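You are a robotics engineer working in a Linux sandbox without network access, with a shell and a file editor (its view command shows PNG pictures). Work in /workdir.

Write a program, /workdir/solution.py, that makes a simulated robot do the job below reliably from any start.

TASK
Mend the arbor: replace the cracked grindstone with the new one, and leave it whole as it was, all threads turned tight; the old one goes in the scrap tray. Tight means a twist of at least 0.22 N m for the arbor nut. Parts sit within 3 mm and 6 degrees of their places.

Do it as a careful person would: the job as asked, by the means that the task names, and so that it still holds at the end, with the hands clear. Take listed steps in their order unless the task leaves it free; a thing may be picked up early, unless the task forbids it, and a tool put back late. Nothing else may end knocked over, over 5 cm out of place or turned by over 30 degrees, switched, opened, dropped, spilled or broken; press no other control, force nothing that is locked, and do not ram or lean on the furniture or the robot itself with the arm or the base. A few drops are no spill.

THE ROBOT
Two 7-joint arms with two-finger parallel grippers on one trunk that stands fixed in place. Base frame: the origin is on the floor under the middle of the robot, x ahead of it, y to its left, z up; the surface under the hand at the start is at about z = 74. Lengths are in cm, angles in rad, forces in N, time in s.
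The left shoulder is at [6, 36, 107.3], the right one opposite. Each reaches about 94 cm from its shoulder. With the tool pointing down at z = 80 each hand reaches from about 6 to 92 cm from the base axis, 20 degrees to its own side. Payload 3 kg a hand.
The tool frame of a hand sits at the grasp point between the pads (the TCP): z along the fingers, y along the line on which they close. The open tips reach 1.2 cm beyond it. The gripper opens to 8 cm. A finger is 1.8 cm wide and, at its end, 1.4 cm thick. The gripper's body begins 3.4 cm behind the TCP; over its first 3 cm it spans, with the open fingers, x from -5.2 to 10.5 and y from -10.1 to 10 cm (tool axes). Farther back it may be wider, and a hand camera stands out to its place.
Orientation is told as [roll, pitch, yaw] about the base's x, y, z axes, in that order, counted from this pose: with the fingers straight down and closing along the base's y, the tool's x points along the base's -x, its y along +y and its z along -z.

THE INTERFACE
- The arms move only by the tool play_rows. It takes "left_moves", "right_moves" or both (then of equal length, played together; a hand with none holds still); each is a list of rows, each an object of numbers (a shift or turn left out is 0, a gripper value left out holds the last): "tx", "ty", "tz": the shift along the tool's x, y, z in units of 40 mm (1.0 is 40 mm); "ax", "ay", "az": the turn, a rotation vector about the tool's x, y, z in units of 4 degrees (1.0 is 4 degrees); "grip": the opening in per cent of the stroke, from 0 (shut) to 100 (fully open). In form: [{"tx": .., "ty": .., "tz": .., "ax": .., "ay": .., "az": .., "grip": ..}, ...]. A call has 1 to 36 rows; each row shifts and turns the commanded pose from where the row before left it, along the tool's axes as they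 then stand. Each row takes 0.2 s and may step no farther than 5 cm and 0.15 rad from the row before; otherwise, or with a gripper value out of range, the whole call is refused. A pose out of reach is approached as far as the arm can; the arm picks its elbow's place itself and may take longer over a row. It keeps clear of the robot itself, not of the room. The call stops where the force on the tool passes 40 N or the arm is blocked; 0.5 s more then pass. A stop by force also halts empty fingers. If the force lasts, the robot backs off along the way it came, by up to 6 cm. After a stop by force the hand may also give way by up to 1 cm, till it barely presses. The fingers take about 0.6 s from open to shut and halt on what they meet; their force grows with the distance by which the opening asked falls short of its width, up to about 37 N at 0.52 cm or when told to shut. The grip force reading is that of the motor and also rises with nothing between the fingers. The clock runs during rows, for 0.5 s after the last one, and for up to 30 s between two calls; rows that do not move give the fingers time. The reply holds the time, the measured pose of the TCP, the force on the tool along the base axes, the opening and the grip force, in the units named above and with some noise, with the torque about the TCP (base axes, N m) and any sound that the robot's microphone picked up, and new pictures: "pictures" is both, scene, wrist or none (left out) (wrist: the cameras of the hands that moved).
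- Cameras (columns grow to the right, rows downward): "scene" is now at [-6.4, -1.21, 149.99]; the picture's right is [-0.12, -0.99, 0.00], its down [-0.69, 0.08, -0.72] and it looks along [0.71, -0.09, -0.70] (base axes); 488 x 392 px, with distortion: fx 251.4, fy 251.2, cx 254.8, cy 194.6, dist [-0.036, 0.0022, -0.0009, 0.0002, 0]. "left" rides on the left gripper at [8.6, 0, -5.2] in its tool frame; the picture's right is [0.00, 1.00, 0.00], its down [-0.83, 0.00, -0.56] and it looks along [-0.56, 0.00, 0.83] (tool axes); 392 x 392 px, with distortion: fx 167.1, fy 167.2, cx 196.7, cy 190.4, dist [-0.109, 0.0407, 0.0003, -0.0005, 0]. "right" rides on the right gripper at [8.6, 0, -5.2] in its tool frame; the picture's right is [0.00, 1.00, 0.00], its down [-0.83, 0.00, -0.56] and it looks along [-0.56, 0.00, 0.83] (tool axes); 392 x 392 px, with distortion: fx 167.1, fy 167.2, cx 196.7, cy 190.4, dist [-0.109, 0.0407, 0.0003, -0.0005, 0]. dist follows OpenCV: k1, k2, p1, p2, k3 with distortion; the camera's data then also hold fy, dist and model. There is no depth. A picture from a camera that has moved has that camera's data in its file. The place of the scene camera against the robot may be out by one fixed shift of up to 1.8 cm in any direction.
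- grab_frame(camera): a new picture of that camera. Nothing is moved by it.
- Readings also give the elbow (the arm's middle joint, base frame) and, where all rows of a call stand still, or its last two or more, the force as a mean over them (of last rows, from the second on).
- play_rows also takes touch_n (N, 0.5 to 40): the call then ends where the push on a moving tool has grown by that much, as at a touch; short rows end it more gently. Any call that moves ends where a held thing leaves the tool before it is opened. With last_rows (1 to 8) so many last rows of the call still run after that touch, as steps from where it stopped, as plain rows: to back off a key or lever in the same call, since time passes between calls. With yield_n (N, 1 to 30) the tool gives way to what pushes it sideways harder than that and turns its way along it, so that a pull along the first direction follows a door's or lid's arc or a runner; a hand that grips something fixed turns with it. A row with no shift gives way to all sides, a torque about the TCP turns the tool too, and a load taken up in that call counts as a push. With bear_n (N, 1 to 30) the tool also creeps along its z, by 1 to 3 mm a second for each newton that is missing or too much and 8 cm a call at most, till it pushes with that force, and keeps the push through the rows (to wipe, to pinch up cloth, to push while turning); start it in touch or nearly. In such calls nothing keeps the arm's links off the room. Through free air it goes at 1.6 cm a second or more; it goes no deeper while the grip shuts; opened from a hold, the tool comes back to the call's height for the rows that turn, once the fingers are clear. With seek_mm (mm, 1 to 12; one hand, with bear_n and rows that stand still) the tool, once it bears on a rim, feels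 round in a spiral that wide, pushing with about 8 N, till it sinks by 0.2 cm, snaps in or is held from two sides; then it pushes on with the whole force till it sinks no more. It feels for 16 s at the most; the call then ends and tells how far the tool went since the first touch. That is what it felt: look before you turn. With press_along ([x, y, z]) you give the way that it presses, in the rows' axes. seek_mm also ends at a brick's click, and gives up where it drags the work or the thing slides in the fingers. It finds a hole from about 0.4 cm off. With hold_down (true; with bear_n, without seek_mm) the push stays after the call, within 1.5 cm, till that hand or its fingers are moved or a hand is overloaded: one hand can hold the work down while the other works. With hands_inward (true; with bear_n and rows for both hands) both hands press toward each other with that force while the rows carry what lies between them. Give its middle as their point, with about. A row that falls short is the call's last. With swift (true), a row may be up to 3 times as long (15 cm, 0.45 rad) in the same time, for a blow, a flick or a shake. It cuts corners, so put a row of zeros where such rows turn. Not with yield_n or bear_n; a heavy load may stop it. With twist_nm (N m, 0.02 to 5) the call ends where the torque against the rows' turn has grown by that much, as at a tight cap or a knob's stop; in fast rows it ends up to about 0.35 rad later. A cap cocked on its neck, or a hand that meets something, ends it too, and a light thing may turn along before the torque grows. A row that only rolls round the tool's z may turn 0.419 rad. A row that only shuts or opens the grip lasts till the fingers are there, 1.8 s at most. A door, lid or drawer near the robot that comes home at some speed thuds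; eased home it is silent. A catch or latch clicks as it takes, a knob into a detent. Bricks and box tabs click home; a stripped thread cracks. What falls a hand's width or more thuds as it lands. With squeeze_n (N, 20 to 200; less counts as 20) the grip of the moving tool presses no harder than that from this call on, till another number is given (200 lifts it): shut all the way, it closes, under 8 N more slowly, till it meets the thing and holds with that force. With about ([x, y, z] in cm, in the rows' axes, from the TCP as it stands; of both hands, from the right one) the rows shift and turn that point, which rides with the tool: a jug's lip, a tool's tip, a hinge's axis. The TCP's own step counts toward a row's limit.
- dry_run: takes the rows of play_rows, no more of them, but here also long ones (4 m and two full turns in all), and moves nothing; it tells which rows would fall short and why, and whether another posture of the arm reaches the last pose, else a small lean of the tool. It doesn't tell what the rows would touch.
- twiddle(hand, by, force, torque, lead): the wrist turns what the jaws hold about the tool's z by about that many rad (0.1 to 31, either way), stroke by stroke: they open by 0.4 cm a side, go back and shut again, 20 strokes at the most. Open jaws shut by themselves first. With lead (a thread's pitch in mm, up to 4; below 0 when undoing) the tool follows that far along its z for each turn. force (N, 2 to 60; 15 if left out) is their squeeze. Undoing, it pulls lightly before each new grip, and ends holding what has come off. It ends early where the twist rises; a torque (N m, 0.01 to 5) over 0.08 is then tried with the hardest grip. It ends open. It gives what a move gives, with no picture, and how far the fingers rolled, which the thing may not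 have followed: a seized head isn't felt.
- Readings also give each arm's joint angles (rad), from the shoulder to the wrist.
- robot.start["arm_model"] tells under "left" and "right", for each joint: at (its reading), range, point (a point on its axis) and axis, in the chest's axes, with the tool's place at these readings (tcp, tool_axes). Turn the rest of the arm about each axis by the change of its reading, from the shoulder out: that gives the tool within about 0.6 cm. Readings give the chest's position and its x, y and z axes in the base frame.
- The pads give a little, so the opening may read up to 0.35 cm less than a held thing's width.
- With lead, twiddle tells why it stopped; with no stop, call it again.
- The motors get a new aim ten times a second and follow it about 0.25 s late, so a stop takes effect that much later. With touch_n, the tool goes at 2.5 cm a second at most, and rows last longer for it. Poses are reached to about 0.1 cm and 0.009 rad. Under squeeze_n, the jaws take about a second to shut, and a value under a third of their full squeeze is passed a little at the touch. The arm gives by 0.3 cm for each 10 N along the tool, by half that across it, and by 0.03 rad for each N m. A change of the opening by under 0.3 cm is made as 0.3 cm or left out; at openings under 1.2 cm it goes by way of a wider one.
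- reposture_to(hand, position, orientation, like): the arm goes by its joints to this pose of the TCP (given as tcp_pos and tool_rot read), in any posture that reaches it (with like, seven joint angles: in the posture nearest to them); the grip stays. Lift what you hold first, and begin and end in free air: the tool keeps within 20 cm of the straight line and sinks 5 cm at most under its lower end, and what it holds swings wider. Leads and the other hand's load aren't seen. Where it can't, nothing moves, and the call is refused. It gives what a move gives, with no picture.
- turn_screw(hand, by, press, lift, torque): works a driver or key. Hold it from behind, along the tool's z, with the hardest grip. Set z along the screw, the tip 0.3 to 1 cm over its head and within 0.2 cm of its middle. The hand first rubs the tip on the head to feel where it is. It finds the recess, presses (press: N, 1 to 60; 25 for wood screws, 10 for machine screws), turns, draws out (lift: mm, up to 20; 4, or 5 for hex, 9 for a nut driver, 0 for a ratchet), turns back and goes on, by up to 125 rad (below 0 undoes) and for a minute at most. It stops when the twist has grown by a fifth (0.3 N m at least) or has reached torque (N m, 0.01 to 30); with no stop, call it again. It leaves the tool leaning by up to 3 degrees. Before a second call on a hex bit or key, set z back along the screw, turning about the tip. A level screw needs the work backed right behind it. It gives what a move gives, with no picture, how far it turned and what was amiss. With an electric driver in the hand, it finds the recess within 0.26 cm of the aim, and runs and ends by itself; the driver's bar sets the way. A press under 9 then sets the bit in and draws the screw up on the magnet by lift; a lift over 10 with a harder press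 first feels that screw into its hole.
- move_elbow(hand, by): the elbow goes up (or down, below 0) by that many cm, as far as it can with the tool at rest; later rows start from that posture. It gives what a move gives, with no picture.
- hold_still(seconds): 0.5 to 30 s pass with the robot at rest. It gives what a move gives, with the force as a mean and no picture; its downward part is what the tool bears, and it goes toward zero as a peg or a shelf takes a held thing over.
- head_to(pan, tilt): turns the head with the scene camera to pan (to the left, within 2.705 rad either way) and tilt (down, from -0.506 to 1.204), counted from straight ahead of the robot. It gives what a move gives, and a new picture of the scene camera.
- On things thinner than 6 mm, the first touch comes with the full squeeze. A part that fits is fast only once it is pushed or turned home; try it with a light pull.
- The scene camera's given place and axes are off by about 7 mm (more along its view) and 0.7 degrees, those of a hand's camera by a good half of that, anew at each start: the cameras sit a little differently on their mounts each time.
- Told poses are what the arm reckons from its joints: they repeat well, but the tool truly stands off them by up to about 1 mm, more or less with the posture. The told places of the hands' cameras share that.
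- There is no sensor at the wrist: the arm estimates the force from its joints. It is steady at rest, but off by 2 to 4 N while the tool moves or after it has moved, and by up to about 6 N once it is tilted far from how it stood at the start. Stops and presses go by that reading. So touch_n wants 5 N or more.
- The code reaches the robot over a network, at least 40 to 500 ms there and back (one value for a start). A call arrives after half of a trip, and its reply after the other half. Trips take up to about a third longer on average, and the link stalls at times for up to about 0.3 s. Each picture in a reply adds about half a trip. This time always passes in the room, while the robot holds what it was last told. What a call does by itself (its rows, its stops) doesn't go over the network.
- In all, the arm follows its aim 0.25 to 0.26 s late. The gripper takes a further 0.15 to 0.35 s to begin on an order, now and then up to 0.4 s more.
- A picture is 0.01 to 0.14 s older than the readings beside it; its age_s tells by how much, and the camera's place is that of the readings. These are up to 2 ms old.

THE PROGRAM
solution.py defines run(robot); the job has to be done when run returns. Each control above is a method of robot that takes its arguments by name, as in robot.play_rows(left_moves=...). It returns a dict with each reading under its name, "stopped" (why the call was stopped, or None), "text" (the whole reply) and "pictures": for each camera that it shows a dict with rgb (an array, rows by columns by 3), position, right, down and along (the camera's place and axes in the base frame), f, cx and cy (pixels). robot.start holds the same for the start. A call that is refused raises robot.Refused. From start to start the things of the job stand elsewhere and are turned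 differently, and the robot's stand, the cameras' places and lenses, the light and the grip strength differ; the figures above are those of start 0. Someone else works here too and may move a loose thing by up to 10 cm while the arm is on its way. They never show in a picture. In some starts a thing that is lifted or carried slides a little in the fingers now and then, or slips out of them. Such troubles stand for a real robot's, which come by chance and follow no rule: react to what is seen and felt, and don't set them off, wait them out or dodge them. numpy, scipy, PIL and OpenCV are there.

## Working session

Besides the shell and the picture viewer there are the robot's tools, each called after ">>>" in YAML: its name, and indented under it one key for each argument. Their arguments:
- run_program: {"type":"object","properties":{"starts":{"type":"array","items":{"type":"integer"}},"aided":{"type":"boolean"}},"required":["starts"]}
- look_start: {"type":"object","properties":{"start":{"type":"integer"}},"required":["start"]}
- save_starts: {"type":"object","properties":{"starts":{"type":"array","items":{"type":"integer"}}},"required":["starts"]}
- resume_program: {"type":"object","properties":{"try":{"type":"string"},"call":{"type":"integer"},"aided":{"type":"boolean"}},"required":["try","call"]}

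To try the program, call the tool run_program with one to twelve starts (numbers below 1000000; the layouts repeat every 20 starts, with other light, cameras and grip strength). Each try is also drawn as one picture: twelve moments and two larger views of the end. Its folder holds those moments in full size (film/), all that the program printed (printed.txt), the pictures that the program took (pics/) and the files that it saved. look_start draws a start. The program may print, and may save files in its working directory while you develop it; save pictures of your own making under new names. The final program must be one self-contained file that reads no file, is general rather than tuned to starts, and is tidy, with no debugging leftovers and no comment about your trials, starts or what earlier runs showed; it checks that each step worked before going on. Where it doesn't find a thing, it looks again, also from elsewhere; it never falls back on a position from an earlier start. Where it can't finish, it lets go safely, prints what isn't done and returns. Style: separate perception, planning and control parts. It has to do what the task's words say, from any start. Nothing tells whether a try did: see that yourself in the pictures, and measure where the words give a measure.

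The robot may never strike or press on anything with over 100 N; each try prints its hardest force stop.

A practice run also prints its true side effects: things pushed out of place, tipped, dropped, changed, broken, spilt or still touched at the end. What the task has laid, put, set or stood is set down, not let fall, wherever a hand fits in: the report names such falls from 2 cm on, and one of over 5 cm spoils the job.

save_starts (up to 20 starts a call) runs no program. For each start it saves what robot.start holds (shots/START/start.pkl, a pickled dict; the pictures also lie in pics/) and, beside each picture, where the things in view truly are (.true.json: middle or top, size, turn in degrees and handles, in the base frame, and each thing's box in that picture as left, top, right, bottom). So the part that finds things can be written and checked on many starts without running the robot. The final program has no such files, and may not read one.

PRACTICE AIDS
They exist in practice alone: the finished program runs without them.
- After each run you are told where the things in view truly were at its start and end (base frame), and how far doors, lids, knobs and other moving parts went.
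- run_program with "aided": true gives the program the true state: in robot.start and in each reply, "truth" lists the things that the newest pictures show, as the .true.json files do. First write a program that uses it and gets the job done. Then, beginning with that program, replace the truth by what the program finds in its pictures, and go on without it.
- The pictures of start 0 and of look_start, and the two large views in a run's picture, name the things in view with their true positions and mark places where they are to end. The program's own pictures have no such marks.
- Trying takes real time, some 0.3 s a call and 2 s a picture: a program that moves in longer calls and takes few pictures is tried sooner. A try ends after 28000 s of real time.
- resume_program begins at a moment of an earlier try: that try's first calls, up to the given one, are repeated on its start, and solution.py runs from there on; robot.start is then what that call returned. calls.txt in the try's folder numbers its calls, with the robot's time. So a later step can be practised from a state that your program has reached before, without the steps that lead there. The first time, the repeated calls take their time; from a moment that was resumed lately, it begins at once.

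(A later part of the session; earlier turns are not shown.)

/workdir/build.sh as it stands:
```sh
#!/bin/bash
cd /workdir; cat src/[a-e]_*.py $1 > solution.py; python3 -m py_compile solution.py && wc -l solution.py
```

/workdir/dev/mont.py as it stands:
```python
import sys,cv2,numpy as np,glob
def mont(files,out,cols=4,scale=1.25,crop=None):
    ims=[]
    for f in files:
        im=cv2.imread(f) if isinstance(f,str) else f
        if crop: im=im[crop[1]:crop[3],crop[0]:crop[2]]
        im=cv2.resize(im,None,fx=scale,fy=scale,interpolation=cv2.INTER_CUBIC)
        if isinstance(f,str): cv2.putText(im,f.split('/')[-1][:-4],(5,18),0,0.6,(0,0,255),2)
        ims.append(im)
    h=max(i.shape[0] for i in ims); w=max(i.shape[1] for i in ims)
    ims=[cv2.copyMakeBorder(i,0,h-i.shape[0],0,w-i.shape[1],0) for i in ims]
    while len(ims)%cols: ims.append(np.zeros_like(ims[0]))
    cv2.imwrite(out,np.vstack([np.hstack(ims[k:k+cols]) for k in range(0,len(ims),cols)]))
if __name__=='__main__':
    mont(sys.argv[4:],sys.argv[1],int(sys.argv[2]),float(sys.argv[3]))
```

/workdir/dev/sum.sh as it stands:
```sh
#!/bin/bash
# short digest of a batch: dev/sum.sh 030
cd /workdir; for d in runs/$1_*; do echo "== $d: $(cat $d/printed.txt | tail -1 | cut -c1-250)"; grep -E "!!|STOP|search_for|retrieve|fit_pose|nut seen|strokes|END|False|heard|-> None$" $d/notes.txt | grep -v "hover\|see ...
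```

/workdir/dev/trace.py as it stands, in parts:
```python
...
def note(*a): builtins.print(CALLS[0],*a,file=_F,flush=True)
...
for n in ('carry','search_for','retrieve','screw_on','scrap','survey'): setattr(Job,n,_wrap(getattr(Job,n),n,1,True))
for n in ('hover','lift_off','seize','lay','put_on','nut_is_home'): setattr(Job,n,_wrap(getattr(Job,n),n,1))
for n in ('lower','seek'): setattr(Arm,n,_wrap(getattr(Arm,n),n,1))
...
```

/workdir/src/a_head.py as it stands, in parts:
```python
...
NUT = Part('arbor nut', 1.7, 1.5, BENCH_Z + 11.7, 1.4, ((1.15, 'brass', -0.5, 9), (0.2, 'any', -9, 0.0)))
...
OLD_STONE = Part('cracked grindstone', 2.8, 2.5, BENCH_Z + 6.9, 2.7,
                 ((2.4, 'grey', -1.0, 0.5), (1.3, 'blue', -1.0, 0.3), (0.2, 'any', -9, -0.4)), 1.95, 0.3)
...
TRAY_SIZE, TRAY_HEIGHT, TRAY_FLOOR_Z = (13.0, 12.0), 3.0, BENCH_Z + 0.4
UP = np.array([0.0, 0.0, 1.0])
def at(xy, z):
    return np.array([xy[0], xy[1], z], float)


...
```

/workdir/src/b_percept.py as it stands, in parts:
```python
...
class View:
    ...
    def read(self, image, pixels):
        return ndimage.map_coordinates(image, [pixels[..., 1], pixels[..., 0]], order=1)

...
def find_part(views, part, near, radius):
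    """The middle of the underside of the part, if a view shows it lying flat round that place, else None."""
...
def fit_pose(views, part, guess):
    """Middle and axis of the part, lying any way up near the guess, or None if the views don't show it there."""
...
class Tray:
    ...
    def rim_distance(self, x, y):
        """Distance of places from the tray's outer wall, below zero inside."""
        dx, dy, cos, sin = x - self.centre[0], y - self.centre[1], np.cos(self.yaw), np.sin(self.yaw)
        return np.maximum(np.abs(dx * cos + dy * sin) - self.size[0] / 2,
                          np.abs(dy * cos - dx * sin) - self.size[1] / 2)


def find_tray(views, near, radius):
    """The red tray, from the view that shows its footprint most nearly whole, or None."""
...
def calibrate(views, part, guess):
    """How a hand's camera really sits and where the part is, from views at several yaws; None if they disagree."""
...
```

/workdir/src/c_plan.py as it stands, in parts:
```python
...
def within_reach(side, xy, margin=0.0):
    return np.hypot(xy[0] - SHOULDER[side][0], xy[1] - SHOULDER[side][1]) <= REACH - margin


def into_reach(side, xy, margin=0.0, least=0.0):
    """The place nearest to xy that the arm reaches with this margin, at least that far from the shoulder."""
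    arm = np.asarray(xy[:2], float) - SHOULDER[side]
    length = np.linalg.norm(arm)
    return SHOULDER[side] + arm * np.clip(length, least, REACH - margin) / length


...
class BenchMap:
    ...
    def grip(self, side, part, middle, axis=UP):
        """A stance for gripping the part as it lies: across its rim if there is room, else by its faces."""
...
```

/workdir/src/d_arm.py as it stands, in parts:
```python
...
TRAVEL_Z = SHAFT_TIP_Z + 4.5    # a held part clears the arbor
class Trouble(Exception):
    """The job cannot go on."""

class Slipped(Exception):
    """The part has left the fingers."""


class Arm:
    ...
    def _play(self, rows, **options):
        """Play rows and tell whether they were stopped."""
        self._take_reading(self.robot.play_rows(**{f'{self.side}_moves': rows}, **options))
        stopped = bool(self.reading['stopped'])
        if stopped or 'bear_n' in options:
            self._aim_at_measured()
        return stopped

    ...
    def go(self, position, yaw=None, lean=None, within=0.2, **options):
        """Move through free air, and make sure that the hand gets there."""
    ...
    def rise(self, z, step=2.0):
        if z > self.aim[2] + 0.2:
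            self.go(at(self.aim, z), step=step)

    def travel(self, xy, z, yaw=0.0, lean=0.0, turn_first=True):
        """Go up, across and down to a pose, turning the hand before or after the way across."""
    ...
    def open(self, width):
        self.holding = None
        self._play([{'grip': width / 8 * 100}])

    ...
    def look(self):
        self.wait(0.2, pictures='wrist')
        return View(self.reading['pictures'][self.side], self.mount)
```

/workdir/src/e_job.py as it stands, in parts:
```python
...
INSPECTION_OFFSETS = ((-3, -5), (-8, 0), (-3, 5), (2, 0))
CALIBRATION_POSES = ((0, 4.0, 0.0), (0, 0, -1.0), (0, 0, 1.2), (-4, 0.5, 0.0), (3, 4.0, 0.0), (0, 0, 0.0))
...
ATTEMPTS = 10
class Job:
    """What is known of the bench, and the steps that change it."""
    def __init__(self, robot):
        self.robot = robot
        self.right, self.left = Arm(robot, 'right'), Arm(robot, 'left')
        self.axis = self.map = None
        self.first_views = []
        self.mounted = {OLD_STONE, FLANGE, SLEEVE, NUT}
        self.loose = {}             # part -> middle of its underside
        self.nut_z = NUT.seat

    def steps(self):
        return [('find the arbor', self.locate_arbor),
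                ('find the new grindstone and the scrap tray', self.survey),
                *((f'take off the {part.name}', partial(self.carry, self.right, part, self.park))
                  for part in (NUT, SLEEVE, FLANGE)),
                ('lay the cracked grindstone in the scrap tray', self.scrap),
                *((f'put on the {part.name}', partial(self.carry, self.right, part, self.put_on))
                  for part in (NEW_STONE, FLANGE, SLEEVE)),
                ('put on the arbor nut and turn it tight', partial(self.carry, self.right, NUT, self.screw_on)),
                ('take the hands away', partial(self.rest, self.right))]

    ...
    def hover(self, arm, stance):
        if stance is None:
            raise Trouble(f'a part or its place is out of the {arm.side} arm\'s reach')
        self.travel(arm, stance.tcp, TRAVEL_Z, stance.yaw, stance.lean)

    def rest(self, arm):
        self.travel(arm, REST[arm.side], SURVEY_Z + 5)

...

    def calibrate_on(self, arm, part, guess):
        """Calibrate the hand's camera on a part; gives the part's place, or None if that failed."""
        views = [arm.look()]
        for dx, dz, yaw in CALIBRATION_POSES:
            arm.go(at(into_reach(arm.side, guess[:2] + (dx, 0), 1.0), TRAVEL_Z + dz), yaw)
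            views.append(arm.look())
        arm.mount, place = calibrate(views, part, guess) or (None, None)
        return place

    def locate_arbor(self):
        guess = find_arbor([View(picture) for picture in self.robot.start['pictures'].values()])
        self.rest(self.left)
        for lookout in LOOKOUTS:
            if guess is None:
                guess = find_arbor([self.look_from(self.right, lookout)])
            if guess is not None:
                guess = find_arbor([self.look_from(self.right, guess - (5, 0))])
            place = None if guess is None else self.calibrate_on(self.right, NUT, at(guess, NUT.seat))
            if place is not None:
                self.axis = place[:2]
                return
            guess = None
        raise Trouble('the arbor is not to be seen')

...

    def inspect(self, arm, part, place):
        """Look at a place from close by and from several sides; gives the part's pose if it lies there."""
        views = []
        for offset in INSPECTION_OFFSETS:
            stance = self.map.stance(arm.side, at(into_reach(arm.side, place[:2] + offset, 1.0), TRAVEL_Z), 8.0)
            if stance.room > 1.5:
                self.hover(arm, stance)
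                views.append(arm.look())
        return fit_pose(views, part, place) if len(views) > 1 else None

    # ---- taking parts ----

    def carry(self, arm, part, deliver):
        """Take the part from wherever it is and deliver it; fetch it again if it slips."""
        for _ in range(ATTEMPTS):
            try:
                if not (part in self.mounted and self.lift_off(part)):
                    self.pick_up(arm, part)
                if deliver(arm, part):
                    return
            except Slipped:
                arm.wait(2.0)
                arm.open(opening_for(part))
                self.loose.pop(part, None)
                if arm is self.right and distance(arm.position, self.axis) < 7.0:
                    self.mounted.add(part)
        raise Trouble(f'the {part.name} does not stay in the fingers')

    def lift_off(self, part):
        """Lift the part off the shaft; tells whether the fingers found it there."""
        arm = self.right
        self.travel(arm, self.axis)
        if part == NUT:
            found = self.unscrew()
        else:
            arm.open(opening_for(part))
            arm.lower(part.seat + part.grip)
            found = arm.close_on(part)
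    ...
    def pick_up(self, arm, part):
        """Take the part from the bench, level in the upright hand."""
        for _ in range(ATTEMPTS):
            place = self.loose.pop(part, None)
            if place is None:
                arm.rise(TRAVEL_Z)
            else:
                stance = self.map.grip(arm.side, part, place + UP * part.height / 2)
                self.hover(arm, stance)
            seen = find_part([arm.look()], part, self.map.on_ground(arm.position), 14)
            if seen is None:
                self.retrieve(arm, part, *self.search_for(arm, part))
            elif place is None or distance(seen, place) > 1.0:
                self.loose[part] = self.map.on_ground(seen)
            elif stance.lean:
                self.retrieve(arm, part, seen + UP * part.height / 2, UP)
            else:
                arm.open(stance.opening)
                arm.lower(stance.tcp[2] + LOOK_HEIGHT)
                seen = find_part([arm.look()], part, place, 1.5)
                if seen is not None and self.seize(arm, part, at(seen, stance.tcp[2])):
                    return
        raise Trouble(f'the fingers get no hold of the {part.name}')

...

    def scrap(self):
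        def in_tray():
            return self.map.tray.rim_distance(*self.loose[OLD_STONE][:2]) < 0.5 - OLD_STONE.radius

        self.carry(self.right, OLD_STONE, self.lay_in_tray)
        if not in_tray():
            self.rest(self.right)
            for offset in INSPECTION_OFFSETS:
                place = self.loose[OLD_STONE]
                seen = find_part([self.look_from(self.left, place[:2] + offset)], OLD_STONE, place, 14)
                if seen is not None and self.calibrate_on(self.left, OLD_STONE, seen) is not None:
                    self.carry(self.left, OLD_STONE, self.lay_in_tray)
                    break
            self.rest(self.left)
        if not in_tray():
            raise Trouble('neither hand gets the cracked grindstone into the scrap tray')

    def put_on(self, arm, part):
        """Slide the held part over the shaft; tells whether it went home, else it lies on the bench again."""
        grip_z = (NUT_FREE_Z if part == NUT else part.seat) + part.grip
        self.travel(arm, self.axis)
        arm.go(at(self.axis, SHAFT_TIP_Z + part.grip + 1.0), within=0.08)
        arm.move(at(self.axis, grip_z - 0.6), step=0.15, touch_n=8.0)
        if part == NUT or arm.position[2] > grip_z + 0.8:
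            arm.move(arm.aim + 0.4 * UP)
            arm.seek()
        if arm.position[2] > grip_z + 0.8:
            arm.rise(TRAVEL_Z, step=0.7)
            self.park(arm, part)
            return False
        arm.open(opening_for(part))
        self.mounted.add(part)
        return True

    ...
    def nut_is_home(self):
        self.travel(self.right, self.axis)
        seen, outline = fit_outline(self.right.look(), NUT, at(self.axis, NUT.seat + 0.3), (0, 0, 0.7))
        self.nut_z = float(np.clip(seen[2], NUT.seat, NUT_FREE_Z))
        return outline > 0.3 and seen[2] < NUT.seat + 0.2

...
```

```bash
cd /workdir && awk '$1>=228 && $1<=262' runs/030_start0/notes.txt | cut -c1-200; echo; awk '$1>=172 && $1<=200' runs/030_start4/notes.txt | cut -c1-200; echo; awk '$1>=135 && $1<=196' runs/030_start14/notes.txt | cut -c1-200; cat dev/crops.py dev/data.py
```

```text
232 > carry right new grindstone fn
234    hover right Stance[ 56.97 -19.33  76.7 ] yaw 0.0 lean 0.00 open 7.4 room 5.2 -> None
235    find_part new grindstone [ 57.05 -19.27  74.  ] 14 -> [ 57.04 -19.37  74.  ]
238    lower 81.70 -> 0.07
239    find_part new grindstone [ 56.97 -19.33  74.  ] 1.50 -> None
241    find_part new grindstone [ 57.03 -19.28  74.  ] 14 -> [ 63.3 -13.5  74. ]
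244    hover right Stance[ 63.3 -13.5  76.7] yaw -0.4 lean 0.00 open 7.4 room 2.0 -> None
245    find_part new grindstone [ 63.27 -13.6   74.  ] 14 -> [ 63.31 -13.55  74.  ]
248    lower 81.70 -> 0.15
249    find_part new grindstone [ 63.3 -13.5  74. ] 1.50 -> [ 63.27 -13.58  74.  ]
253    lower 76.70 -> 0.06
255    seize right new grindstone [ 63.27 -13.58  76.7 ] -> True

174    find_part cracked grindstone [54.36  5.83 74.4 ] 4 -> [54.43  5.74 74.4 ]
174    lay right cracked grindstone [54.36  5.83 74.4 ] -> True
174 > carry right new grindstone fn
178    hover right Stance[68.24 -9.3  76.7 ] yaw 0.0 lean 0.00 open 7.4 room 2.3 -> None
179    find_part new grindstone [68.15 -9.34 74.  ] 14 -> [68.13 -9.36 74.  ]
182    lower 81.70 -> 0.11
183    find_part new grindstone [68.24 -9.3  74.  ] 1.50 -> None
185    find_part new grindstone [68.09 -9.33 74.  ] 14 -> [71.77 -4.45 74.  ]
186    hover right Stance[71.77 -4.45 76.7 ] yaw 0.0 lean 0.00 open 7.4 room 2.0 -> None
187    find_part new grindstone [71.67 -4.51 74.  ] 14 -> [71.76 -4.38 74.  ]
190    lower 81.70 -> 0.19
191    find_part new grindstone [71.77 -4.45 74.  ] 1.50 -> [71.72 -4.44 74.  ]
195    lower 76.70 -> 0.03
197    seize right new grindstone [71.72 -4.44 76.7 ] -> True

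135    lower 75.40 -> 0.04
138    find_part spacer sleeve [ 45.39 -27.    74.  ] 4 -> [ 45.35 -27.09  74.  ]
138    lay right spacer sleeve [ 45.39 -27.    74.  ] -> True
138 > carry right steel flange fn
143    lower 84.80 -> 0.05
145    lift_off steel flange -> True
146    STOP stopped in row 5 (right hand): the held thing left the tool; the commanded pose is now the [61.84, -0.12, 91.16]
146     ['heard: thud']
146 !! Slipped  in hover [('right', array([61.84, -0.12, 91.16]), 0.0, 'stopped in row 5 (right hand): the held thing left the tool; the commanded pose is now the measured one'), ('left', array([ 42.0
149    find_part steel flange [61.84 -0.12 74.  ] 14 -> [60.45 -3.72 74.  ]
152    hover right Stance[60.45 -3.72 75.4 ] yaw 0.3 lean 0.00 open 5.6 room 2.5 -> None
153    find_part steel flange [60.43 -3.68 74.  ] 14 -> [60.47 -3.66 74.  ]
156    lower 80.40 -> 0.18
157    find_part steel flange [60.45 -3.72 74.  ] 1.50 -> [60.4  -3.74 74.  ]
161    lower 75.40 -> -0.01
163    seize right steel flange [60.4  -3.74 75.4 ] -> True
165    hover right Stance[61.89 -0.   75.4 ] yaw 0.0 lean 0.00 open 4.8 room 3.2 -> None
166    is_bare [61.89 -0.   74.  ] 2.90 -> True
167    STOP stopped in row 8 (right hand): the held thing left the tool; the commanded pose is now the [61.92, 0.02, 79.38]
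167 !! Slipped  in lay [('right', array([61.92,  0.02, 79.38]), 2.59, 'stopped in row 8 (right hand): the held thing left the tool; the commanded pose is now the measured one'), ('left', array([ 42.05
171    find_part steel flange [61.93 -0.   74.  ] 14 -> [61.92  0.02 74.  ]
172    hover right Stance[61.92  0.02 75.4 ] yaw 0.0 lean 0.00 open 5.6 room 3.2 -> None
173    find_part steel flange [61.93 -0.   74.  ] 14 -> [61.92  0.02 74.  ]
176    lower 80.40 -> 0.10
177    find_part steel flange [61.92  0.02 74.  ] 1.50 -> None
179    find_part steel flange [61.88 -0.03 74.  ] 14 -> [68.31 -7.48 74.  ]
181    hover right Stance[68.31 -7.48 75.4 ] yaw -0.2 lean 0.00 open 5.6 room 1.2 -> None
182    find_part steel flange [68.26 -7.5  74.  ] 14 -> [68.46 -7.49 74.  ]
185    lower 80.40 -> 0.13
186    find_part steel flange [68.31 -7.48 74.  ] 1.50 -> [68.34 -7.48 74.  ]
190    lower 75.40 -> 0.04
192    seize right steel flange [68.34 -7.48 75.4 ] -> True
194    hover right Stance[61.89 -0.   75.4 ] yaw 0.0 lean 0.00 open 4.8 room 3.2 -> None
195    is_bare [61.89 -0.   74.  ] 2.90 -> True
import sys; sys.path.insert(0,'/workdir/dev')
from data import *
ims=[]
for f in runs(sys.argv[1]):
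    for e in load(f)['log']:
        if e['tag'] in sys.argv[2].split(',') and things(e,e['part']):
            t=things(e,e['part'])[0]; v=S.View(e['pic'],e['mount']); u,w=v.project(t['centre'])
            im=cv2.getRectSubPix(e['pic']['rgb'],(70,70),(u,w)); im=cv2.resize(im[...,::-1],None,fx=2,fy=2,interpolation=cv2.INTER_CUBIC)
            cv2.putText(im,'%d'%t['tilt'],(2,14),0,0.5,(0,0,255),1); ims.append(im)
mont(ims,'view/a.png',9,1)
import sys,glob,pickle,cv2,numpy as np,types
sys.path.insert(0,'/workdir/dev')
from mont import mont
S=types.ModuleType('S'); sys.modules['S']=S
exec(compile(''.join(open(f).read() for f in sorted(glob.glob('/workdir/src/[a-e]_*.py'))),'S','exec'),S.__dict__)
def runs(pat='*'): return sorted(glob.glob(f'/workdir/runs/{pat}/log.pkl'))
def load(f):
    d=pickle.load(open(f,'rb'))
    for e in d['log']: e['pic']['rgb']=cv2.imdecode(e['pic']['rgb'],1)
    d['name']=f.split('/')[-2]
    return d
def things(e,name):
    return [t for t in e.get('truth') or [] if t['name']==name and not (name=='steel flange' and abs(t['centre'][2]-80.45)<0.12 and t['tilt']<1)]
PARTS={p.name:p for p in (S.NUT,S.SLEEVE,S.FLANGE,S.OLD_STONE,S.NEW_STONE)}
```

```bash
cd /workdir && python3 - <<'EOF'
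p='src/e_job.py'; s=open(p).read()
def rep(a,b):
    global s
    assert s.count(a)==1,(s.count(a),a); s=s.replace(a,b)
a=s.index('    def scrap(self):'); b=s.index('    def put_on(self')
s=s[:a]+'''    def is_scrapped(self):
        """Whether the cracked stone is seen to lie inside the tray."""
        arm = self.right
        for view in self.look_at(arm, self.map.tray.centre):
            tray = self.map.tray = find_tray([view], self.map.tray.centre, 25) or self.map.tray
            seen = find_part([view], OLD_STONE, at(tray.centre, TRAY_FLOOR_Z), 5)
            if seen is not None and tray.rim_distance(*seen[:2]) < 0.5 - OLD_STONE.radius:
                self.loose[OLD_STONE] = seen
                return True
        return False

    def scrap(self):
        for _ in range(ATTEMPTS):
            if OLD_STONE not in self.mounted and self.is_scrapped():
                return
            if OLD_STONE in self.mounted or within_reach('right', self.map.tray.centre, -1.5):
                self.carry(self.right, OLD_STONE, self.lay_in_tray)
            else:
                self.carry_with_left(OLD_STONE, self.lay_in_tray)
        raise Trouble('neither hand gets the cracked grindstone into the scrap tray')

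'''+s[b:]
a=s.index('    def inspect(self'); b=s.index('    # ---- taking parts ----')
s=s[:a]+'''    def inspect(self, arm, part, place):
        """The part's pose, if it lies at that place."""
        views = list(self.look_at(arm, place))
        return fit_pose(views, part, place) if len(views) > 1 else None

'''+s[b:]
rep('''    def calibrate_on(self, arm, part, guess):
        """Calibrate the hand's camera on a part; gives the part's place, or None if that failed."""
        views = [arm.look()]
        for dx, dz, yaw in CALIBRATION_POSES:
            arm.go(at(into_reach(arm.side, guess[:2] + (dx, 0), 1.0), TRAVEL_Z + dz), yaw)
            views.append(arm.look())
        arm.mount, place = calibrate(views, part, guess) or (None, None)
        return place
''','''    def look_at(self, arm, place):
        """Views of a place from close by, from one side after another."""
        for offset in INSPECTION_OFFSETS:
            stance = self.map.stance(arm.side, at(into_reach(arm.side, place[:2] + offset, 1.0), TRAVEL_Z), 8.0)
            if stance.room > 1.5:
                self.hover(arm, stance)
                yield arm.look()

    def calibrate_on_nut(self, guess):
        """Calibrate the right hand's camera on the nut; gives the nut's place, or None if that failed."""
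        arm = self.right
        views = [arm.look()]
        for dx, dz, yaw in CALIBRATION_POSES:
            arm.go(at(into_reach(arm.side, guess + (dx, 0), 1.0), TRAVEL_Z + dz), yaw)
            views.append(arm.look())
        arm.mount, place = calibrate(views, NUT, at(guess, NUT.seat)) or (None, None)
        return place
''')
rep('''            place = None if guess is None else self.calibrate_on(self.right, NUT, at(guess, NUT.seat))
            if place is not None:
                self.axis = place[:2]
                return
''','''            self.nut_home = None if guess is None else self.calibrate_on_nut(guess)
            if self.nut_home is not None:
                self.axis = self.nut_home[:2]
                return
''')
rep("        self.axis = self.map = None\n","        self.axis = self.map = None\n        self.nut_home = None        # where the camera first showed the nut's underside\n")
rep("at(self.axis, NUT.seat + 0.3), (0, 0, 0.7))","self.nut_home + 0.3 * UP, (0, 0, 0.7))")
rep("seen[2] < NUT.seat + 0.2","seen[2] < NUT.seat + 0.25")
rep('''                ('take the hands away',''','''                ('see that the cracked grindstone is still in the scrap tray', self.scrap),
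                ('take the hands away',''')
rep("raise Trouble(f'a part or its place is out","raise OutOfReach(f'a part or its place is out")
rep('''                    self.mounted.add(part)
        raise Trouble(f'the {part.name} does not stay in the fingers')
''','''                    self.mounted.add(part)
            except OutOfReach:
                if arm is self.left or arm.holding:
                    raise
                self.carry_with_left(part, partial(self.park, sides=('left', 'right')))
        raise Trouble(f'the {part.name} does not get to its place')

    def carry_with_left(self, part, deliver):
        self.rest(self.right)
        self.carry(self.left, part, deliver)
        self.rest(self.left)
''')
rep('''            place = self.loose.pop(part, None)
            if place is None:
                arm.rise(TRAVEL_Z)
            else:
                stance = self.map.grip(arm.side, part, place + UP * part.height / 2)
                self.hover(arm, stance)
''','''            place = self.loose.get(part)
            if place is None:
                arm.rise(TRAVEL_Z)
            else:
                stance = self.map.grip(arm.side, part, place + UP * part.height / 2)
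                self.hover(arm, stance)
                del self.loose[part]
''')
open(p,'w').write(s)
p='src/d_arm.py'; s=open(p).read()
rep('''class Slipped(Exception):''','''class OutOfReach(Trouble):
    """The arm does not get to a place."""


class Slipped(Exception):''')
open(p,'w').write(s)
p='dev/trace.py'; s=open(p).read()
rep("'put_on','nut_is_home'):","'put_on','nut_is_home','is_scrapped'):")
open(p,'w').write(s)
EOF
cat > dev/inject.py <<'EOF'


# ---- dev: injected drops ----
import zlib
RNG=None; DROPS={}
def truth_of(A,name):
    return [(t['centre'],t['tilt']) for t in A.reading.get('truth') or [] if t['name']==name and not (name=='steel flange' and abs(t['centre'][2]-80.45)<0.12 and t['tilt']<1)]
_carry=Job.carry
def carry(self,arm,part,deliver):
    global RNG
    if RNG is None: RNG=np.random.default_rng(zlib.crc32(self.robot.start['pictures']['right']['rgb'].tobytes()))
    left=[1 if arm is self.right else 0]
    def dropper(arm,part):
        if not left[0]: return deliver(arm,part)
        left[0]-=1
        u=RNG.random(); a=RNG.uniform(np.pi/2-0.3,3*np.pi/2+0.3); way=np.array([np.cos(a),np.sin(a)])
        if u<NEAR: xy=self.axis+way*RNG.uniform(0.8,7.5)
        else:
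            way=self.map.tray.centre-self.axis; d=np.linalg.norm(way); xy=self.axis+way/d*(d-RNG.uniform(4,9))
        xy=into_reach('right',xy,1.0)
        self.travel(arm,xy)
        arm.holding=None; arm._play([{'grip':min(100,(2*part.radius+1.5)/8*100)}]); arm._play([{'grip':0}])
        note('## DROP',part.name,'at',xy-self.axis)
        raise Slipped
    r=_carry(self,arm,part,dropper)
    return r
Job.carry=carry
NEAR=0.75
_ret=Job.retrieve
def ret(self,arm,part,middle,axis):
    note('## truth',truth_of(arm,part.name),'rel',middle[:2]-self.axis); return _ret(self,arm,part,middle,axis)
Job.retrieve=ret
_sf=Job.search_for
def sf(self,arm,part):
    note('## truth',truth_of(arm,part.name)); return _sf(self,arm,part)
Job.search_for=sf
EOF
cat dev/trace.py dev/inject.py > dev/ti.py; ./build.sh dev/ti.py; sed -i 's/grep -E "!!|/grep -E "##|!!|/' dev/sum.sh
```

```text
1204 solution.py
```

>>> run_program:
  starts: [21,22,26,28,30,31]
  aided: true

```text
start 21: the program ran to its end; ended at 417 s after 197 calls; force stops 1, the hardest at 40 N; side effects: none; picture: runs/031_start21/film.png
truly, at the start (base frame, cm): new grindstone middle [52.0, -25.6, 75.2], turned -51.0 degrees; steel flange middle [66.5, -11.0, 83.8], turned -90.0 degrees; arbor nut middle [66.5, -11.0, 86.4], turned -90.0 degrees; cracked grindstone middle [66.5, -11.0, 82.1], turned -90.0 degrees; arbor tray top [62.3, 5.1, 74.4], turned -86.0 degrees; polish bar middle [59.0, 28.5, 74.8], turned 3.0 degrees; scrap tray middle [62.3, 5.1, 75.5], turned -86.0 degrees; dressing stick middle [74.5, 28.5, 74.8], turned -4.0 degrees
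truly, at the end (base frame, cm): new grindstone middle [52.0, -25.6, 75.2], turned -51.0 degrees; steel flange middle [66.5, -11.0, 83.9], turned -90.0 degrees; spacer sleeve middle [63.4, 6.7, 75.1], turned -87.0 degrees; arbor nut middle [62.0, -26.0, 74.7], turned -38.0 degrees; cracked grindstone middle [66.5, -11.0, 82.2], turned -90.0 degrees; arbor tray top [62.3, 5.2, 74.4], turned -86.0 degrees; leaflet middle [86.3, -13.6, 87.3], turned -98.0 degrees; brown mailer right front ear middle [50.3, 49.9, 74.1], turned to -0.0 degrees (shut 90.0, open 0.0); brown mailer right inner wall middle [59.8, 40.6, 74.1], turned to 0.0 degrees (shut 90.0, open 0.0); polish bar middle [59.0, 28.5, 74.8], turned 3.0 degrees; brown mailer right wall top middle [59.8, 44.5, 74.1], turned to 0.0 degrees (shut 90.0, open 0.0); brown mailer right outer wall middle [59.8, 48.5, 74.1], turned to -0.0 degrees (shut 90.0, open 0.0); brown mailer front wall middle [50.2, 62.0, 74.1], turned to -0.0 degrees (shut 90.0, open 0.0)
truly, parts that move: brown mailer right inner wall turns from 90 (shut) to 0 (open) degrees: 0 at the start, 0 to 0 on the way, 0 at the end; brown mailer right wall top turns from 90 (shut) to 0 (open) degrees: 0 at the start, 0 to 0 on the way, 0 at the end; brown mailer right front ear turns from 90 (shut) to 0 (open) degrees: -0 at the start, -0 to -0 on the way, -0 at the end; brown mailer right outer wall turns from 90 (shut) to 0 (open) degrees: -0 at the start, -0 to -0 on the way, -0 at the end; brown mailer front wall turns from 90 (shut) to 0 (open) degrees: -0 at the start, -0 to -0 on the way, -0 at the end
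Stopped: the right arm met something on its way. Not done: take off the spacer sleeve; take off the steel flange; lay the cracked grindstone in the scrap tray; put on the new grindstone; put on the steel flange; put on the spacer sleeve; put on the arbor nut and turn it tight; see that the cracked grindstone is still in the scrap tray; take the hands away.

start 22: the program ran to its end; ended at 683 s after 381 calls; force stops 0; side effects: arbor worn was dropped, not set down; picture: runs/031_start22/film.png
truly, at the start (base frame, cm): new grindstone middle [60.7, -36.8, 75.2], turned -76.0 degrees; steel flange middle [71.5, -16.0, 83.8], turned -90.0 degrees; spacer sleeve middle [71.5, -16.0, 85.0], turned -90.0 degrees; arbor nut middle [71.5, -16.0, 86.4], turned -90.0 degrees; cracked grindstone middle [71.5, -16.0, 82.1], turned -90.0 degrees; arbor tray top [60.0, -3.7, 74.4], turned -68.0 degrees
truly, at the end (base frame, cm): 
truly, parts that move: brown mailer right front ear turns from 90 (shut) to 0 (open) degrees: -0 at the start, -0 to -0 on the way, -0 at the end; brown mailer right wall top turns from 90 (shut) to 0 (open) degrees: 0 at the start, 0 to 0 on the way, 0 at the end; brown mailer right inner wall turns from 90 (shut) to 0 (open) degrees: 0 at the start, 0 to 0 on the way, 0 at the end; brown mailer front wall turns from 90 (shut) to 0 (open) degrees: -0 at the start, -0 to -0 on the way, -0 at the end; brown mailer right outer wall turns from 90 (shut) to 0 (open) degrees: -0 at the start, -0 to -0 on the way, -0 at the end; brown mailer right back ear turns from 90 (shut) to 0 (open) degrees: 0 at the start, 0 to 0 on the way, 0 at the end
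Stopped: the fingers get no hold of the cracked grindstone. Not done: lay the cracked grindstone in the scrap tray; put on the new grindstone; put on the steel flange; put on the spacer sleeve; put on the arbor nut and turn it tight; see that the cracked grindstone is still in the scrap tray; take the hands away.

start 26: the program ran to its end; ended at 765 s after 441 calls; force stops 0; side effects: arbor nut on the floor; picture: runs/031_start26/film.png
truly, at the start (base frame, cm): new grindstone middle [55.2, -17.1, 75.2], turned -78.0 degrees; steel flange middle [66.5, -11.0, 83.8], turned -90.0 degrees; spacer sleeve middle [66.5, -11.0, 85.0], turned -90.0 degrees; arbor nut middle [66.5, -11.0, 86.4], turned -90.0 degrees; cracked grindstone middle [66.5, -11.0, 82.1], turned -90.0 degrees; arbor tray top [64.8, 9.0, 74.4], turned -108.0 degrees; polish bar middle [59.0, 28.5, 74.8], turned 3.0 degrees; scrap tray middle [64.8, 9.0, 75.5], turned -108.0 degrees; dressing stick middle [74.5, 28.5, 74.8], turned -4.0 degrees; brown mailer right inner wall middle [59.7, 40.6, 74.1], turned to 0.0 degrees (shut 90.0, open 0.0); brown mailer right wall top middle [59.7, 44.5, 74.1], turned to 0.0 degrees (shut 90.0, open 0.0)
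truly, at the end (base frame, cm): new grindstone middle [55.2, -17.1, 75.2], turned -78.0 degrees; steel flange middle [66.5, -11.0, 83.8], turned -90.0 degrees; spacer sleeve middle [66.5, -11.0, 85.0], turned -90.0 degrees; arbor nut middle [23.4, 5.5, 0.7], turned -8.0 degrees; cracked grindstone middle [66.5, -11.0, 82.1], turned -90.0 degrees; arbor tray top [64.8, 9.0, 74.4], turned -108.0 degrees; leaflet middle [86.9, -8.3, 87.3], turned -94.0 degrees; scrap tray middle [64.8, 9.0, 75.5], turned -108.0 degrees; dressing stick middle [74.5, 28.5, 74.8], turned -4.0 degrees; polish bar middle [59.0, 28.5, 74.8], turned 3.0 degrees
truly, parts that move: brown mailer right inner wall turns from 90 (shut) to 0 (open) degrees: 0 at the start, 0 to 0 on the way, 0 at the end; brown mailer right wall top turns from 90 (shut) to 0 (open) degrees: 0 at the start, 0 to 0 on the way, 0 at the end; brown mailer right front ear turns from 90 (shut) to 0 (open) degrees: -0 at the start, -0 to -0 on the way, -0 at the end; brown mailer right outer wall turns from 90 (shut) to 0 (open) degrees: -0 at the start, -0 to -0 on the way, -0 at the end; brown mailer front wall turns from 90 (shut) to 0 (open) degrees: -0 at the start, -0 to -0 on the way, -0 at the end
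Stopped: a part or its place is out of the left arm's reach. Not done: take off the arbor nut; take off the spacer sleeve; take off the steel flange; lay the cracked grindstone in the scrap tray; put on the new grindstone; put on the steel flange; put on the spacer sleeve; put on the arbor nut and turn it tight; see that the cracked grindstone is still in the scrap tray; take the hands away.

start 28: the program ran to its end; ended at 670 s after 300 calls; force stops 0; side effects: none; picture: runs/031_start28/film.png
truly, at the start (base frame, cm): new grindstone middle [60.2, -17.8, 75.2], turned -120.0 degrees; steel flange middle [76.5, -11.0, 83.8], turned -90.0 degrees; arbor nut middle [76.5, -11.0, 86.4], turned -90.0 degrees; cracked grindstone middle [76.5, -11.0, 82.1], turned -90.0 degrees; arbor tray top [61.6, -4.3, 74.4], turned -98.0 degrees; scrap tray middle [61.6, -4.3, 75.5], turned -98.0 degrees; polish bar middle [69.0, 28.5, 74.8], turned 3.0 degrees
truly, at the end (base frame, cm): new grindstone middle [60.2, -17.8, 75.2], turned -120.0 degrees; steel flange middle [71.7, -9.8, 75.0], turned -76.0 degrees; spacer sleeve middle [68.5, -24.5, 74.7], turned -85.0 degrees; arbor nut middle [76.5, -26.5, 74.7], turned -120.0 degrees; cracked grindstone middle [76.6, -11.0, 82.2], turned -94.0 degrees; arbor tray top [61.4, -4.3, 74.4], turned -99.0 degrees; scrap tray middle [61.4, -4.3, 75.5], turned -99.0 degrees; leaflet middle [102.9, 1.2, 87.3], turned -70.0 degrees; polish bar middle [69.0, 28.5, 74.8], turned 3.0 degrees; brown mailer right front ear middle [60.3, 49.9, 74.1], turned to -0.0 degrees (shut 90.0, open 0.0); dressing stick middle [84.5, 28.5, 74.8], turned -4.0 degrees
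truly, parts that move: brown mailer right front ear turns from 90 (shut) to 0 (open) degrees: -0 at the start, -0 to -0 on the way, -0 at the end
Stopped: the fingers get no hold of the steel flange. Not done: take off the steel flange; lay the cracked grindstone in the scrap tray; put on the new grindstone; put on the steel flange; put on the spacer sleeve; put on the arbor nut and turn it tight; see that the cracked grindstone is still in the scrap tray; take the hands away.

start 30: the program ran to its end; ended at 668 s after 392 calls; force stops 0; side effects: none; picture: runs/031_start30/film.png
truly, at the start (base frame, cm): new grindstone middle [70.7, -23.3, 75.2], turned 148.0 degrees; steel flange middle [66.5, -11.0, 83.8], turned -90.0 degrees; spacer sleeve middle [66.5, -11.0, 85.0], turned -90.0 degrees; arbor nut middle [66.5, -11.0, 86.4], turned -90.0 degrees; cracked grindstone middle [66.5, -11.0, 82.1], turned -90.0 degrees; arbor tray top [59.5, 11.1, 74.4], turned -107.0 degrees; scrap tray middle [59.5, 11.1, 75.5], turned -107.0 degrees; polish bar middle [59.0, 28.5, 74.8], turned 3.0 degrees; dressing stick middle [74.5, 28.5, 74.8], turned -4.0 degrees; brown mailer right inner wall middle [59.7, 40.6, 74.1], turned to 0.0 degrees (shut 90.0, open 0.0)
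truly, at the end (base frame, cm): steel flange middle [66.4, -11.0, 80.5], turned -87.0 degrees; new grindstone middle [65.3, -17.4, 76.2], turned -133.0 degrees; steel flange middle [50.4, -1.5, 74.4], turned -83.0 degrees; spacer sleeve middle [62.5, -27.4, 74.7], turned -93.0 degrees; arbor nut middle [55.6, -22.2, 74.7], turned 65.0 degrees; cracked grindstone middle [60.2, 12.8, 75.6], turned -162.0 degrees; arbor tray top [60.2, 12.8, 74.4], turned -111.0 degrees; leaflet middle [92.9, -7.3, 87.3], turned -104.0 degrees; scrap tray middle [60.2, 12.8, 75.5], turned -111.0 degrees; brown mailer right front ear middle [50.3, 49.9, 74.1], turned to -0.0 degrees (shut 90.0, open 0.0); brown mailer right inner wall middle [59.7, 40.6, 74.1], turned to 0.0 degrees (shut 90.0, open 0.0); polish bar middle [59.0, 28.5, 74.8], turned 3.0 degrees; brown mailer right wall top middle [59.7, 44.5, 74.1], turned to 0.0 degrees (shut 90.0, open 0.0); brown mailer right outer wall middle [59.7, 48.5, 74.1], turned to -0.0 degrees (shut 90.0, open 0.0); brown mailer front wall middle [50.2, 62.0, 74.1], turned to -0.0 degrees (shut 90.0, open 0.0)
truly, parts that move: brown mailer right inner wall turns from 90 (shut) to 0 (open) degrees: 0 at the start, 0 to 0 on the way, 0 at the end; brown mailer right wall top turns from 90 (shut) to 0 (open) degrees: 0 at the start, 0 to 0 on the way, 0 at the end; brown mailer right front ear turns from 90 (shut) to 0 (open) degrees: -0 at the start, -0 to -0 on the way, -0 at the end; brown mailer right outer wall turns from 90 (shut) to 0 (open) degrees: -0 at the start, -0 to -0 on the way, -0 at the end; brown mailer front wall turns from 90 (shut) to 0 (open) degrees: -0 at the start, -0 to -0 on the way, -0 at the end; brown mailer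 right back ear turns from 90 (shut) to 0 (open) degrees: 0 at the start, 0 to 0 on the way, 0 at the end; brown mailer right lid wing turns from 90 (shut) to 0 (open) degrees: 0 at the start, 0 to 0 on the way, 0 at the end
Stopped: the fingers get no hold of the new grindstone. Not done: put on the new grindstone; put on the steel flange; put on the spacer sleeve; put on the arbor nut and turn it tight; see that the cracked grindstone is still in the scrap tray; take the hands away.

start 31: the program ran to its end; ended at 592 s after 314 calls; force stops 1, the hardest at 40 N; side effects: none; picture: runs/031_start31/film.png
truly, at the start (base frame, cm): new grindstone middle [44.1, -32.2, 75.2], turned 71.0 degrees; steel flange middle [46.5, -11.0, 83.8], turned -90.0 degrees; spacer sleeve middle [46.5, -11.0, 85.0], turned -90.0 degrees; arbor nut middle [46.5, -11.0, 86.4], turned -90.0 degrees; cracked grindstone middle [46.5, -11.0, 82.1], turned -90.0 degrees; arbor tray top [41.7, 10.4, 74.4], turned -60.0 degrees; leaflet middle [64.5, -8.2, 87.3], turned -93.0 degrees; scrap tray middle [41.7, 10.4, 75.5], turned -60.0 degrees; dressing stick middle [54.5, 28.5, 74.8], turned -4.0 degrees; polish bar middle [39.0, 28.5, 74.8], turned 3.0 degrees
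truly, at the end (base frame, cm): new grindstone middle [44.1, -32.2, 75.2], turned 71.0 degrees; steel flange middle [46.5, -11.0, 83.9], turned -90.0 degrees; spacer sleeve middle [30.1, 5.7, 75.1], turned 30.0 degrees; arbor nut middle [35.5, -22.0, 74.7], turned 120.0 degrees; cracked grindstone middle [46.5, -11.0, 82.2], turned -90.0 degrees; arbor tray top [41.4, 11.9, 74.4], turned -53.0 degrees; brown mailer right inner wall middle [39.7, 40.6, 74.1], turned to 0.0 degrees (shut 90.0, open 0.0); brown mailer right wall top middle [39.7, 44.5, 74.1], turned to 0.0 degrees (shut 90.0, open 0.0); polish bar middle [39.0, 28.5, 74.8], turned 3.0 degrees; brown mailer right outer wall middle [39.7, 48.5, 74.1], turned to -0.0 degrees (shut 90.0, open 0.0); brown mailer right back ear middle [49.1, 49.9, 74.1], turned to 0.0 degrees (shut 90.0, open 0.0); dressing stick middle [54.5, 28.5, 74.8], turned -4.0 degrees; brown mailer right front ear middle [30.3, 49.9, 74.1], turned to -0.0 degrees (shut 90.0, open 0.0); brown mailer right lid wing middle [58.7, 50.6, 74.1], turned to 0.0 degrees (shut 90.0, open 0.0); brown mailer middle [39.7, 62.0, 74.1], turned -90.0 degrees; brown mailer back wall middle [49.3, 62.0, 74.1], turned to -0.0 degrees (shut 90.0, open 0.0)
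truly, parts that move: brown mailer right inner wall turns from 90 (shut) to 0 (open) degrees: 0 at the start, 0 to 0 on the way, 0 at the end; brown mailer right wall top turns from 90 (shut) to 0 (open) degrees: 0 at the start, 0 to 0 on the way, 0 at the end; brown mailer right outer wall turns from 90 (shut) to 0 (open) degrees: -0 at the start, -0 to -0 on the way, -0 at the end; brown mailer right back ear turns from 90 (shut) to 0 (open) degrees: 0 at the start, 0 to 0 on the way, 0 at the end; brown mailer right front ear turns from 90 (shut) to 0 (open) degrees: -0 at the start, -0 to -0 on the way, -0 at the end; brown mailer right lid wing turns from 90 (shut) to 0 (open) degrees: 0 at the start, 0 to 0 on the way, 0 at the end; brown mailer back wall turns from 90 (shut) to 0 (open) degrees: -0 at the start, -0 to -0 on the way, -0 at the end
Stopped: the right arm met something on its way. Not done: take off the spacer sleeve; take off the steel flange; lay the cracked grindstone in the scrap tray; put on the new grindstone; put on the steel flange; put on the spacer sleeve; put on the arbor nut and turn it tight; see that the cracked grindstone is still in the scrap tray; take the hands away.
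```

```bash
cd /workdir && for s in 21 31; do echo == $s; awk '/DROP/{f=1} f' runs/031_start$s/notes.txt | grep -v "lower\|is_bare" | cut -c1-190 | tail -32; done
```

```text
== 21
119 ## DROP arbor nut at [-6.53 -0.19]
130    lift_off arbor nut -> False
131    find_part arbor nut [ 66.5  -10.98  74.  ] 14 -> [ 60.04 -11.35  74.  ]
133    hover right Stance[ 60.04 -11.35  75.65] yaw 0.1 lean 0.42 open 5.2 room 1.2 -> None
134    find_part arbor nut [ 60.04 -11.4   74.  ] 14 -> [ 60.01 -11.32  74.  ]
134 ## truth [([60.0, -11.3, 74.7], 0)] rel [-6.5  -0.33]
134 > retrieve right arbor nut [ 60.01 -11.32  74.75] [0. 0. 1.]
136    hover right Stance[ 60.01 -11.32  75.65] yaw 0.2 lean 0.42 open 5.2 room 1.2 -> None
143    seize right arbor nut [ 60.01 -11.32  75.65] 3.40 -> True
145    hover right Stance[ 61.97 -26.04  75.4 ] yaw 0.0 lean 0.00 open 4.4 room 2.5 -> None
148    hover right Stance[ 61.97 -26.04  75.5 ] yaw 0.7 lean 0.42 open 4.4 room 1.7 -> None
154    hover right Stance[ 61.97 -26.04  75.4 ] yaw 0.0 lean 0.00 open 5.2 room 2.5 -> None
155    find_part arbor nut [ 61.9  -26.11  74.  ] 14 -> [ 62.11 -25.98  74.  ]
159    find_part arbor nut [ 61.97 -26.04  74.  ] 1.50 -> [ 62.04 -25.97  74.  ]
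166    seize right arbor nut [ 62.04 -25.97  75.4 ] -> True
167    hover right Stance[ 61.97 -26.04  75.4 ] yaw 0.0 lean 0.00 open 4.4 room 2.5 -> None
174    find_part arbor nut [ 61.97 -26.04  74.  ] 4 -> [ 62.03 -25.97  74.  ]
174    lay right arbor nut [ 61.97 -26.04  74.  ] -> True
174 > carry right spacer sleeve fn
181    lift_off spacer sleeve -> True
183     ['heard: thud']
184 ## DROP spacer sleeve at [-2.69 10.37]
187    find_part spacer sleeve [63.79 -0.65 74.4 ] 14 -> None
187 ## truth [([63.4, 6.7, 75.1], 0)]
187 > search_for right spacer sleeve
193    newcomers [[75.3, -53.8], [110.5, -57.0], [103.7, -55.0], [75.3, -56.2]]
196    STOP stopped in row 7 (right hand): the force on the tool passed its limit at 40 N (the reading [79.64, -43.48, 104.94]
196 !! Trouble the right arm met something on its way in hover [('right', array([ 79.64, -43.48, 104.94]), 4.0, 'stopped in row 7 (right hand): the force on the tool passed its limit at 40 N
197 strokes
197 END 416.4 elbow [-40.39] cpu 7.224426634
== 31
255    hover right Stance[36.09 -0.95 91.1 ] yaw 0.0 lean 0.00 open 8.0 room 10.3 -> None
256    de 0.89 [34.31 -1.2   0.    0.37  2.94]
256    fit_pose spacer sleeve [34.09 -0.95 74.77] -> [[34.31 -1.2  75.05],[-0.36  0.07  0.93]]
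256 ## truth [([34.0, -1.2, 75.1], 90)] rel [-12.18   9.75]
256 > retrieve right spacer sleeve [34.31 -1.2  75.05] [-0.36  0.07  0.93]
258    hover right Stance[34.31 -1.2  75.4 ] yaw 0.2 lean 0.00 open 4.0 room 2.1 -> None
264    seize right spacer sleeve [34.31 -1.2  75.4 ] 2.20 -> True
265    hover right Stance[34.07 -1.52 75.4 ] yaw 0.2 lean 0.00 open 3.2 room 2.3 -> None
268    hover right Stance[34.07 -1.52 75.5 ] yaw -1.1 lean -0.42 open 3.2 room 2.1 -> None
274    hover right Stance[34.07 -1.52 75.4 ] yaw 0.2 lean 0.00 open 4.0 room 2.3 -> None
275    find_part spacer sleeve [34.11 -1.48 74.  ] 14 -> None
275 ## truth [([33.8, -0.6, 75.1], 90)]
275 > search_for right spacer sleeve
283    newcomers [[33.7, -0.1], [92.9, -55.3], [82.9, -41.3]]
285    hover right Stance[30.69 -5.15 91.1 ] yaw 0.0 lean 0.00 open 8.0 room 14.1 -> None
287    hover right Stance[25.69 -0.15 91.1 ] yaw 0.0 lean 0.00 open 8.0 room 16.2 -> None
289    hover right Stance[30.69  4.85 91.1 ] yaw 0.0 lean 0.00 open 8.0 room 13.2 -> None
291    hover right Stance[35.69 -0.15 91.1 ] yaw 0.0 lean 0.00 open 8.0 room 10.9 -> None
292    de 0.83 [33.98 -0.71  0.01  0.45 -2.89]
292    fit_pose spacer sleeve [33.69 -0.15 74.77] -> [[33.98 -0.71 75.11],[-0.42 -0.11  0.9 ]]
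292 ## truth [([33.8, -0.6, 75.1], 90)] rel [-12.52  10.24]
292 > retrieve right spacer sleeve [33.98 -0.71 75.11] [-0.42 -0.11  0.9 ]
294    hover right Stance[33.98 -0.71 75.41] yaw 0.2 lean 0.00 open 4.0 room 2.1 -> None
301    seize right spacer sleeve [33.98 -0.71 75.41] 2.20 -> False
302    find_part spacer sleeve [33.98 -0.68 74.  ] 14 -> None
302 ## truth [([30.1, 5.7, 75.1], 90)]
302 > search_for right spacer sleeve
309    newcomers [[89.3, -55.3], [94.1, -55.3], [83.3, -40.9], [47.3, 7.9]]
313    STOP stopped in row 10 (right hand): the force on the tool passed its limit at 40 N (the readin [80.15, -45.03, 105.0]
313 !! Trouble the right arm met something on its way in hover [('right', array([ 80.15, -45.03, 105.  ]), 4.0, 'stopped in row 10 (right hand): the force on the tool passed its limit at 40 
314 strokes
314 END 592.0 elbow [-40.5] cpu 22.611913038
```

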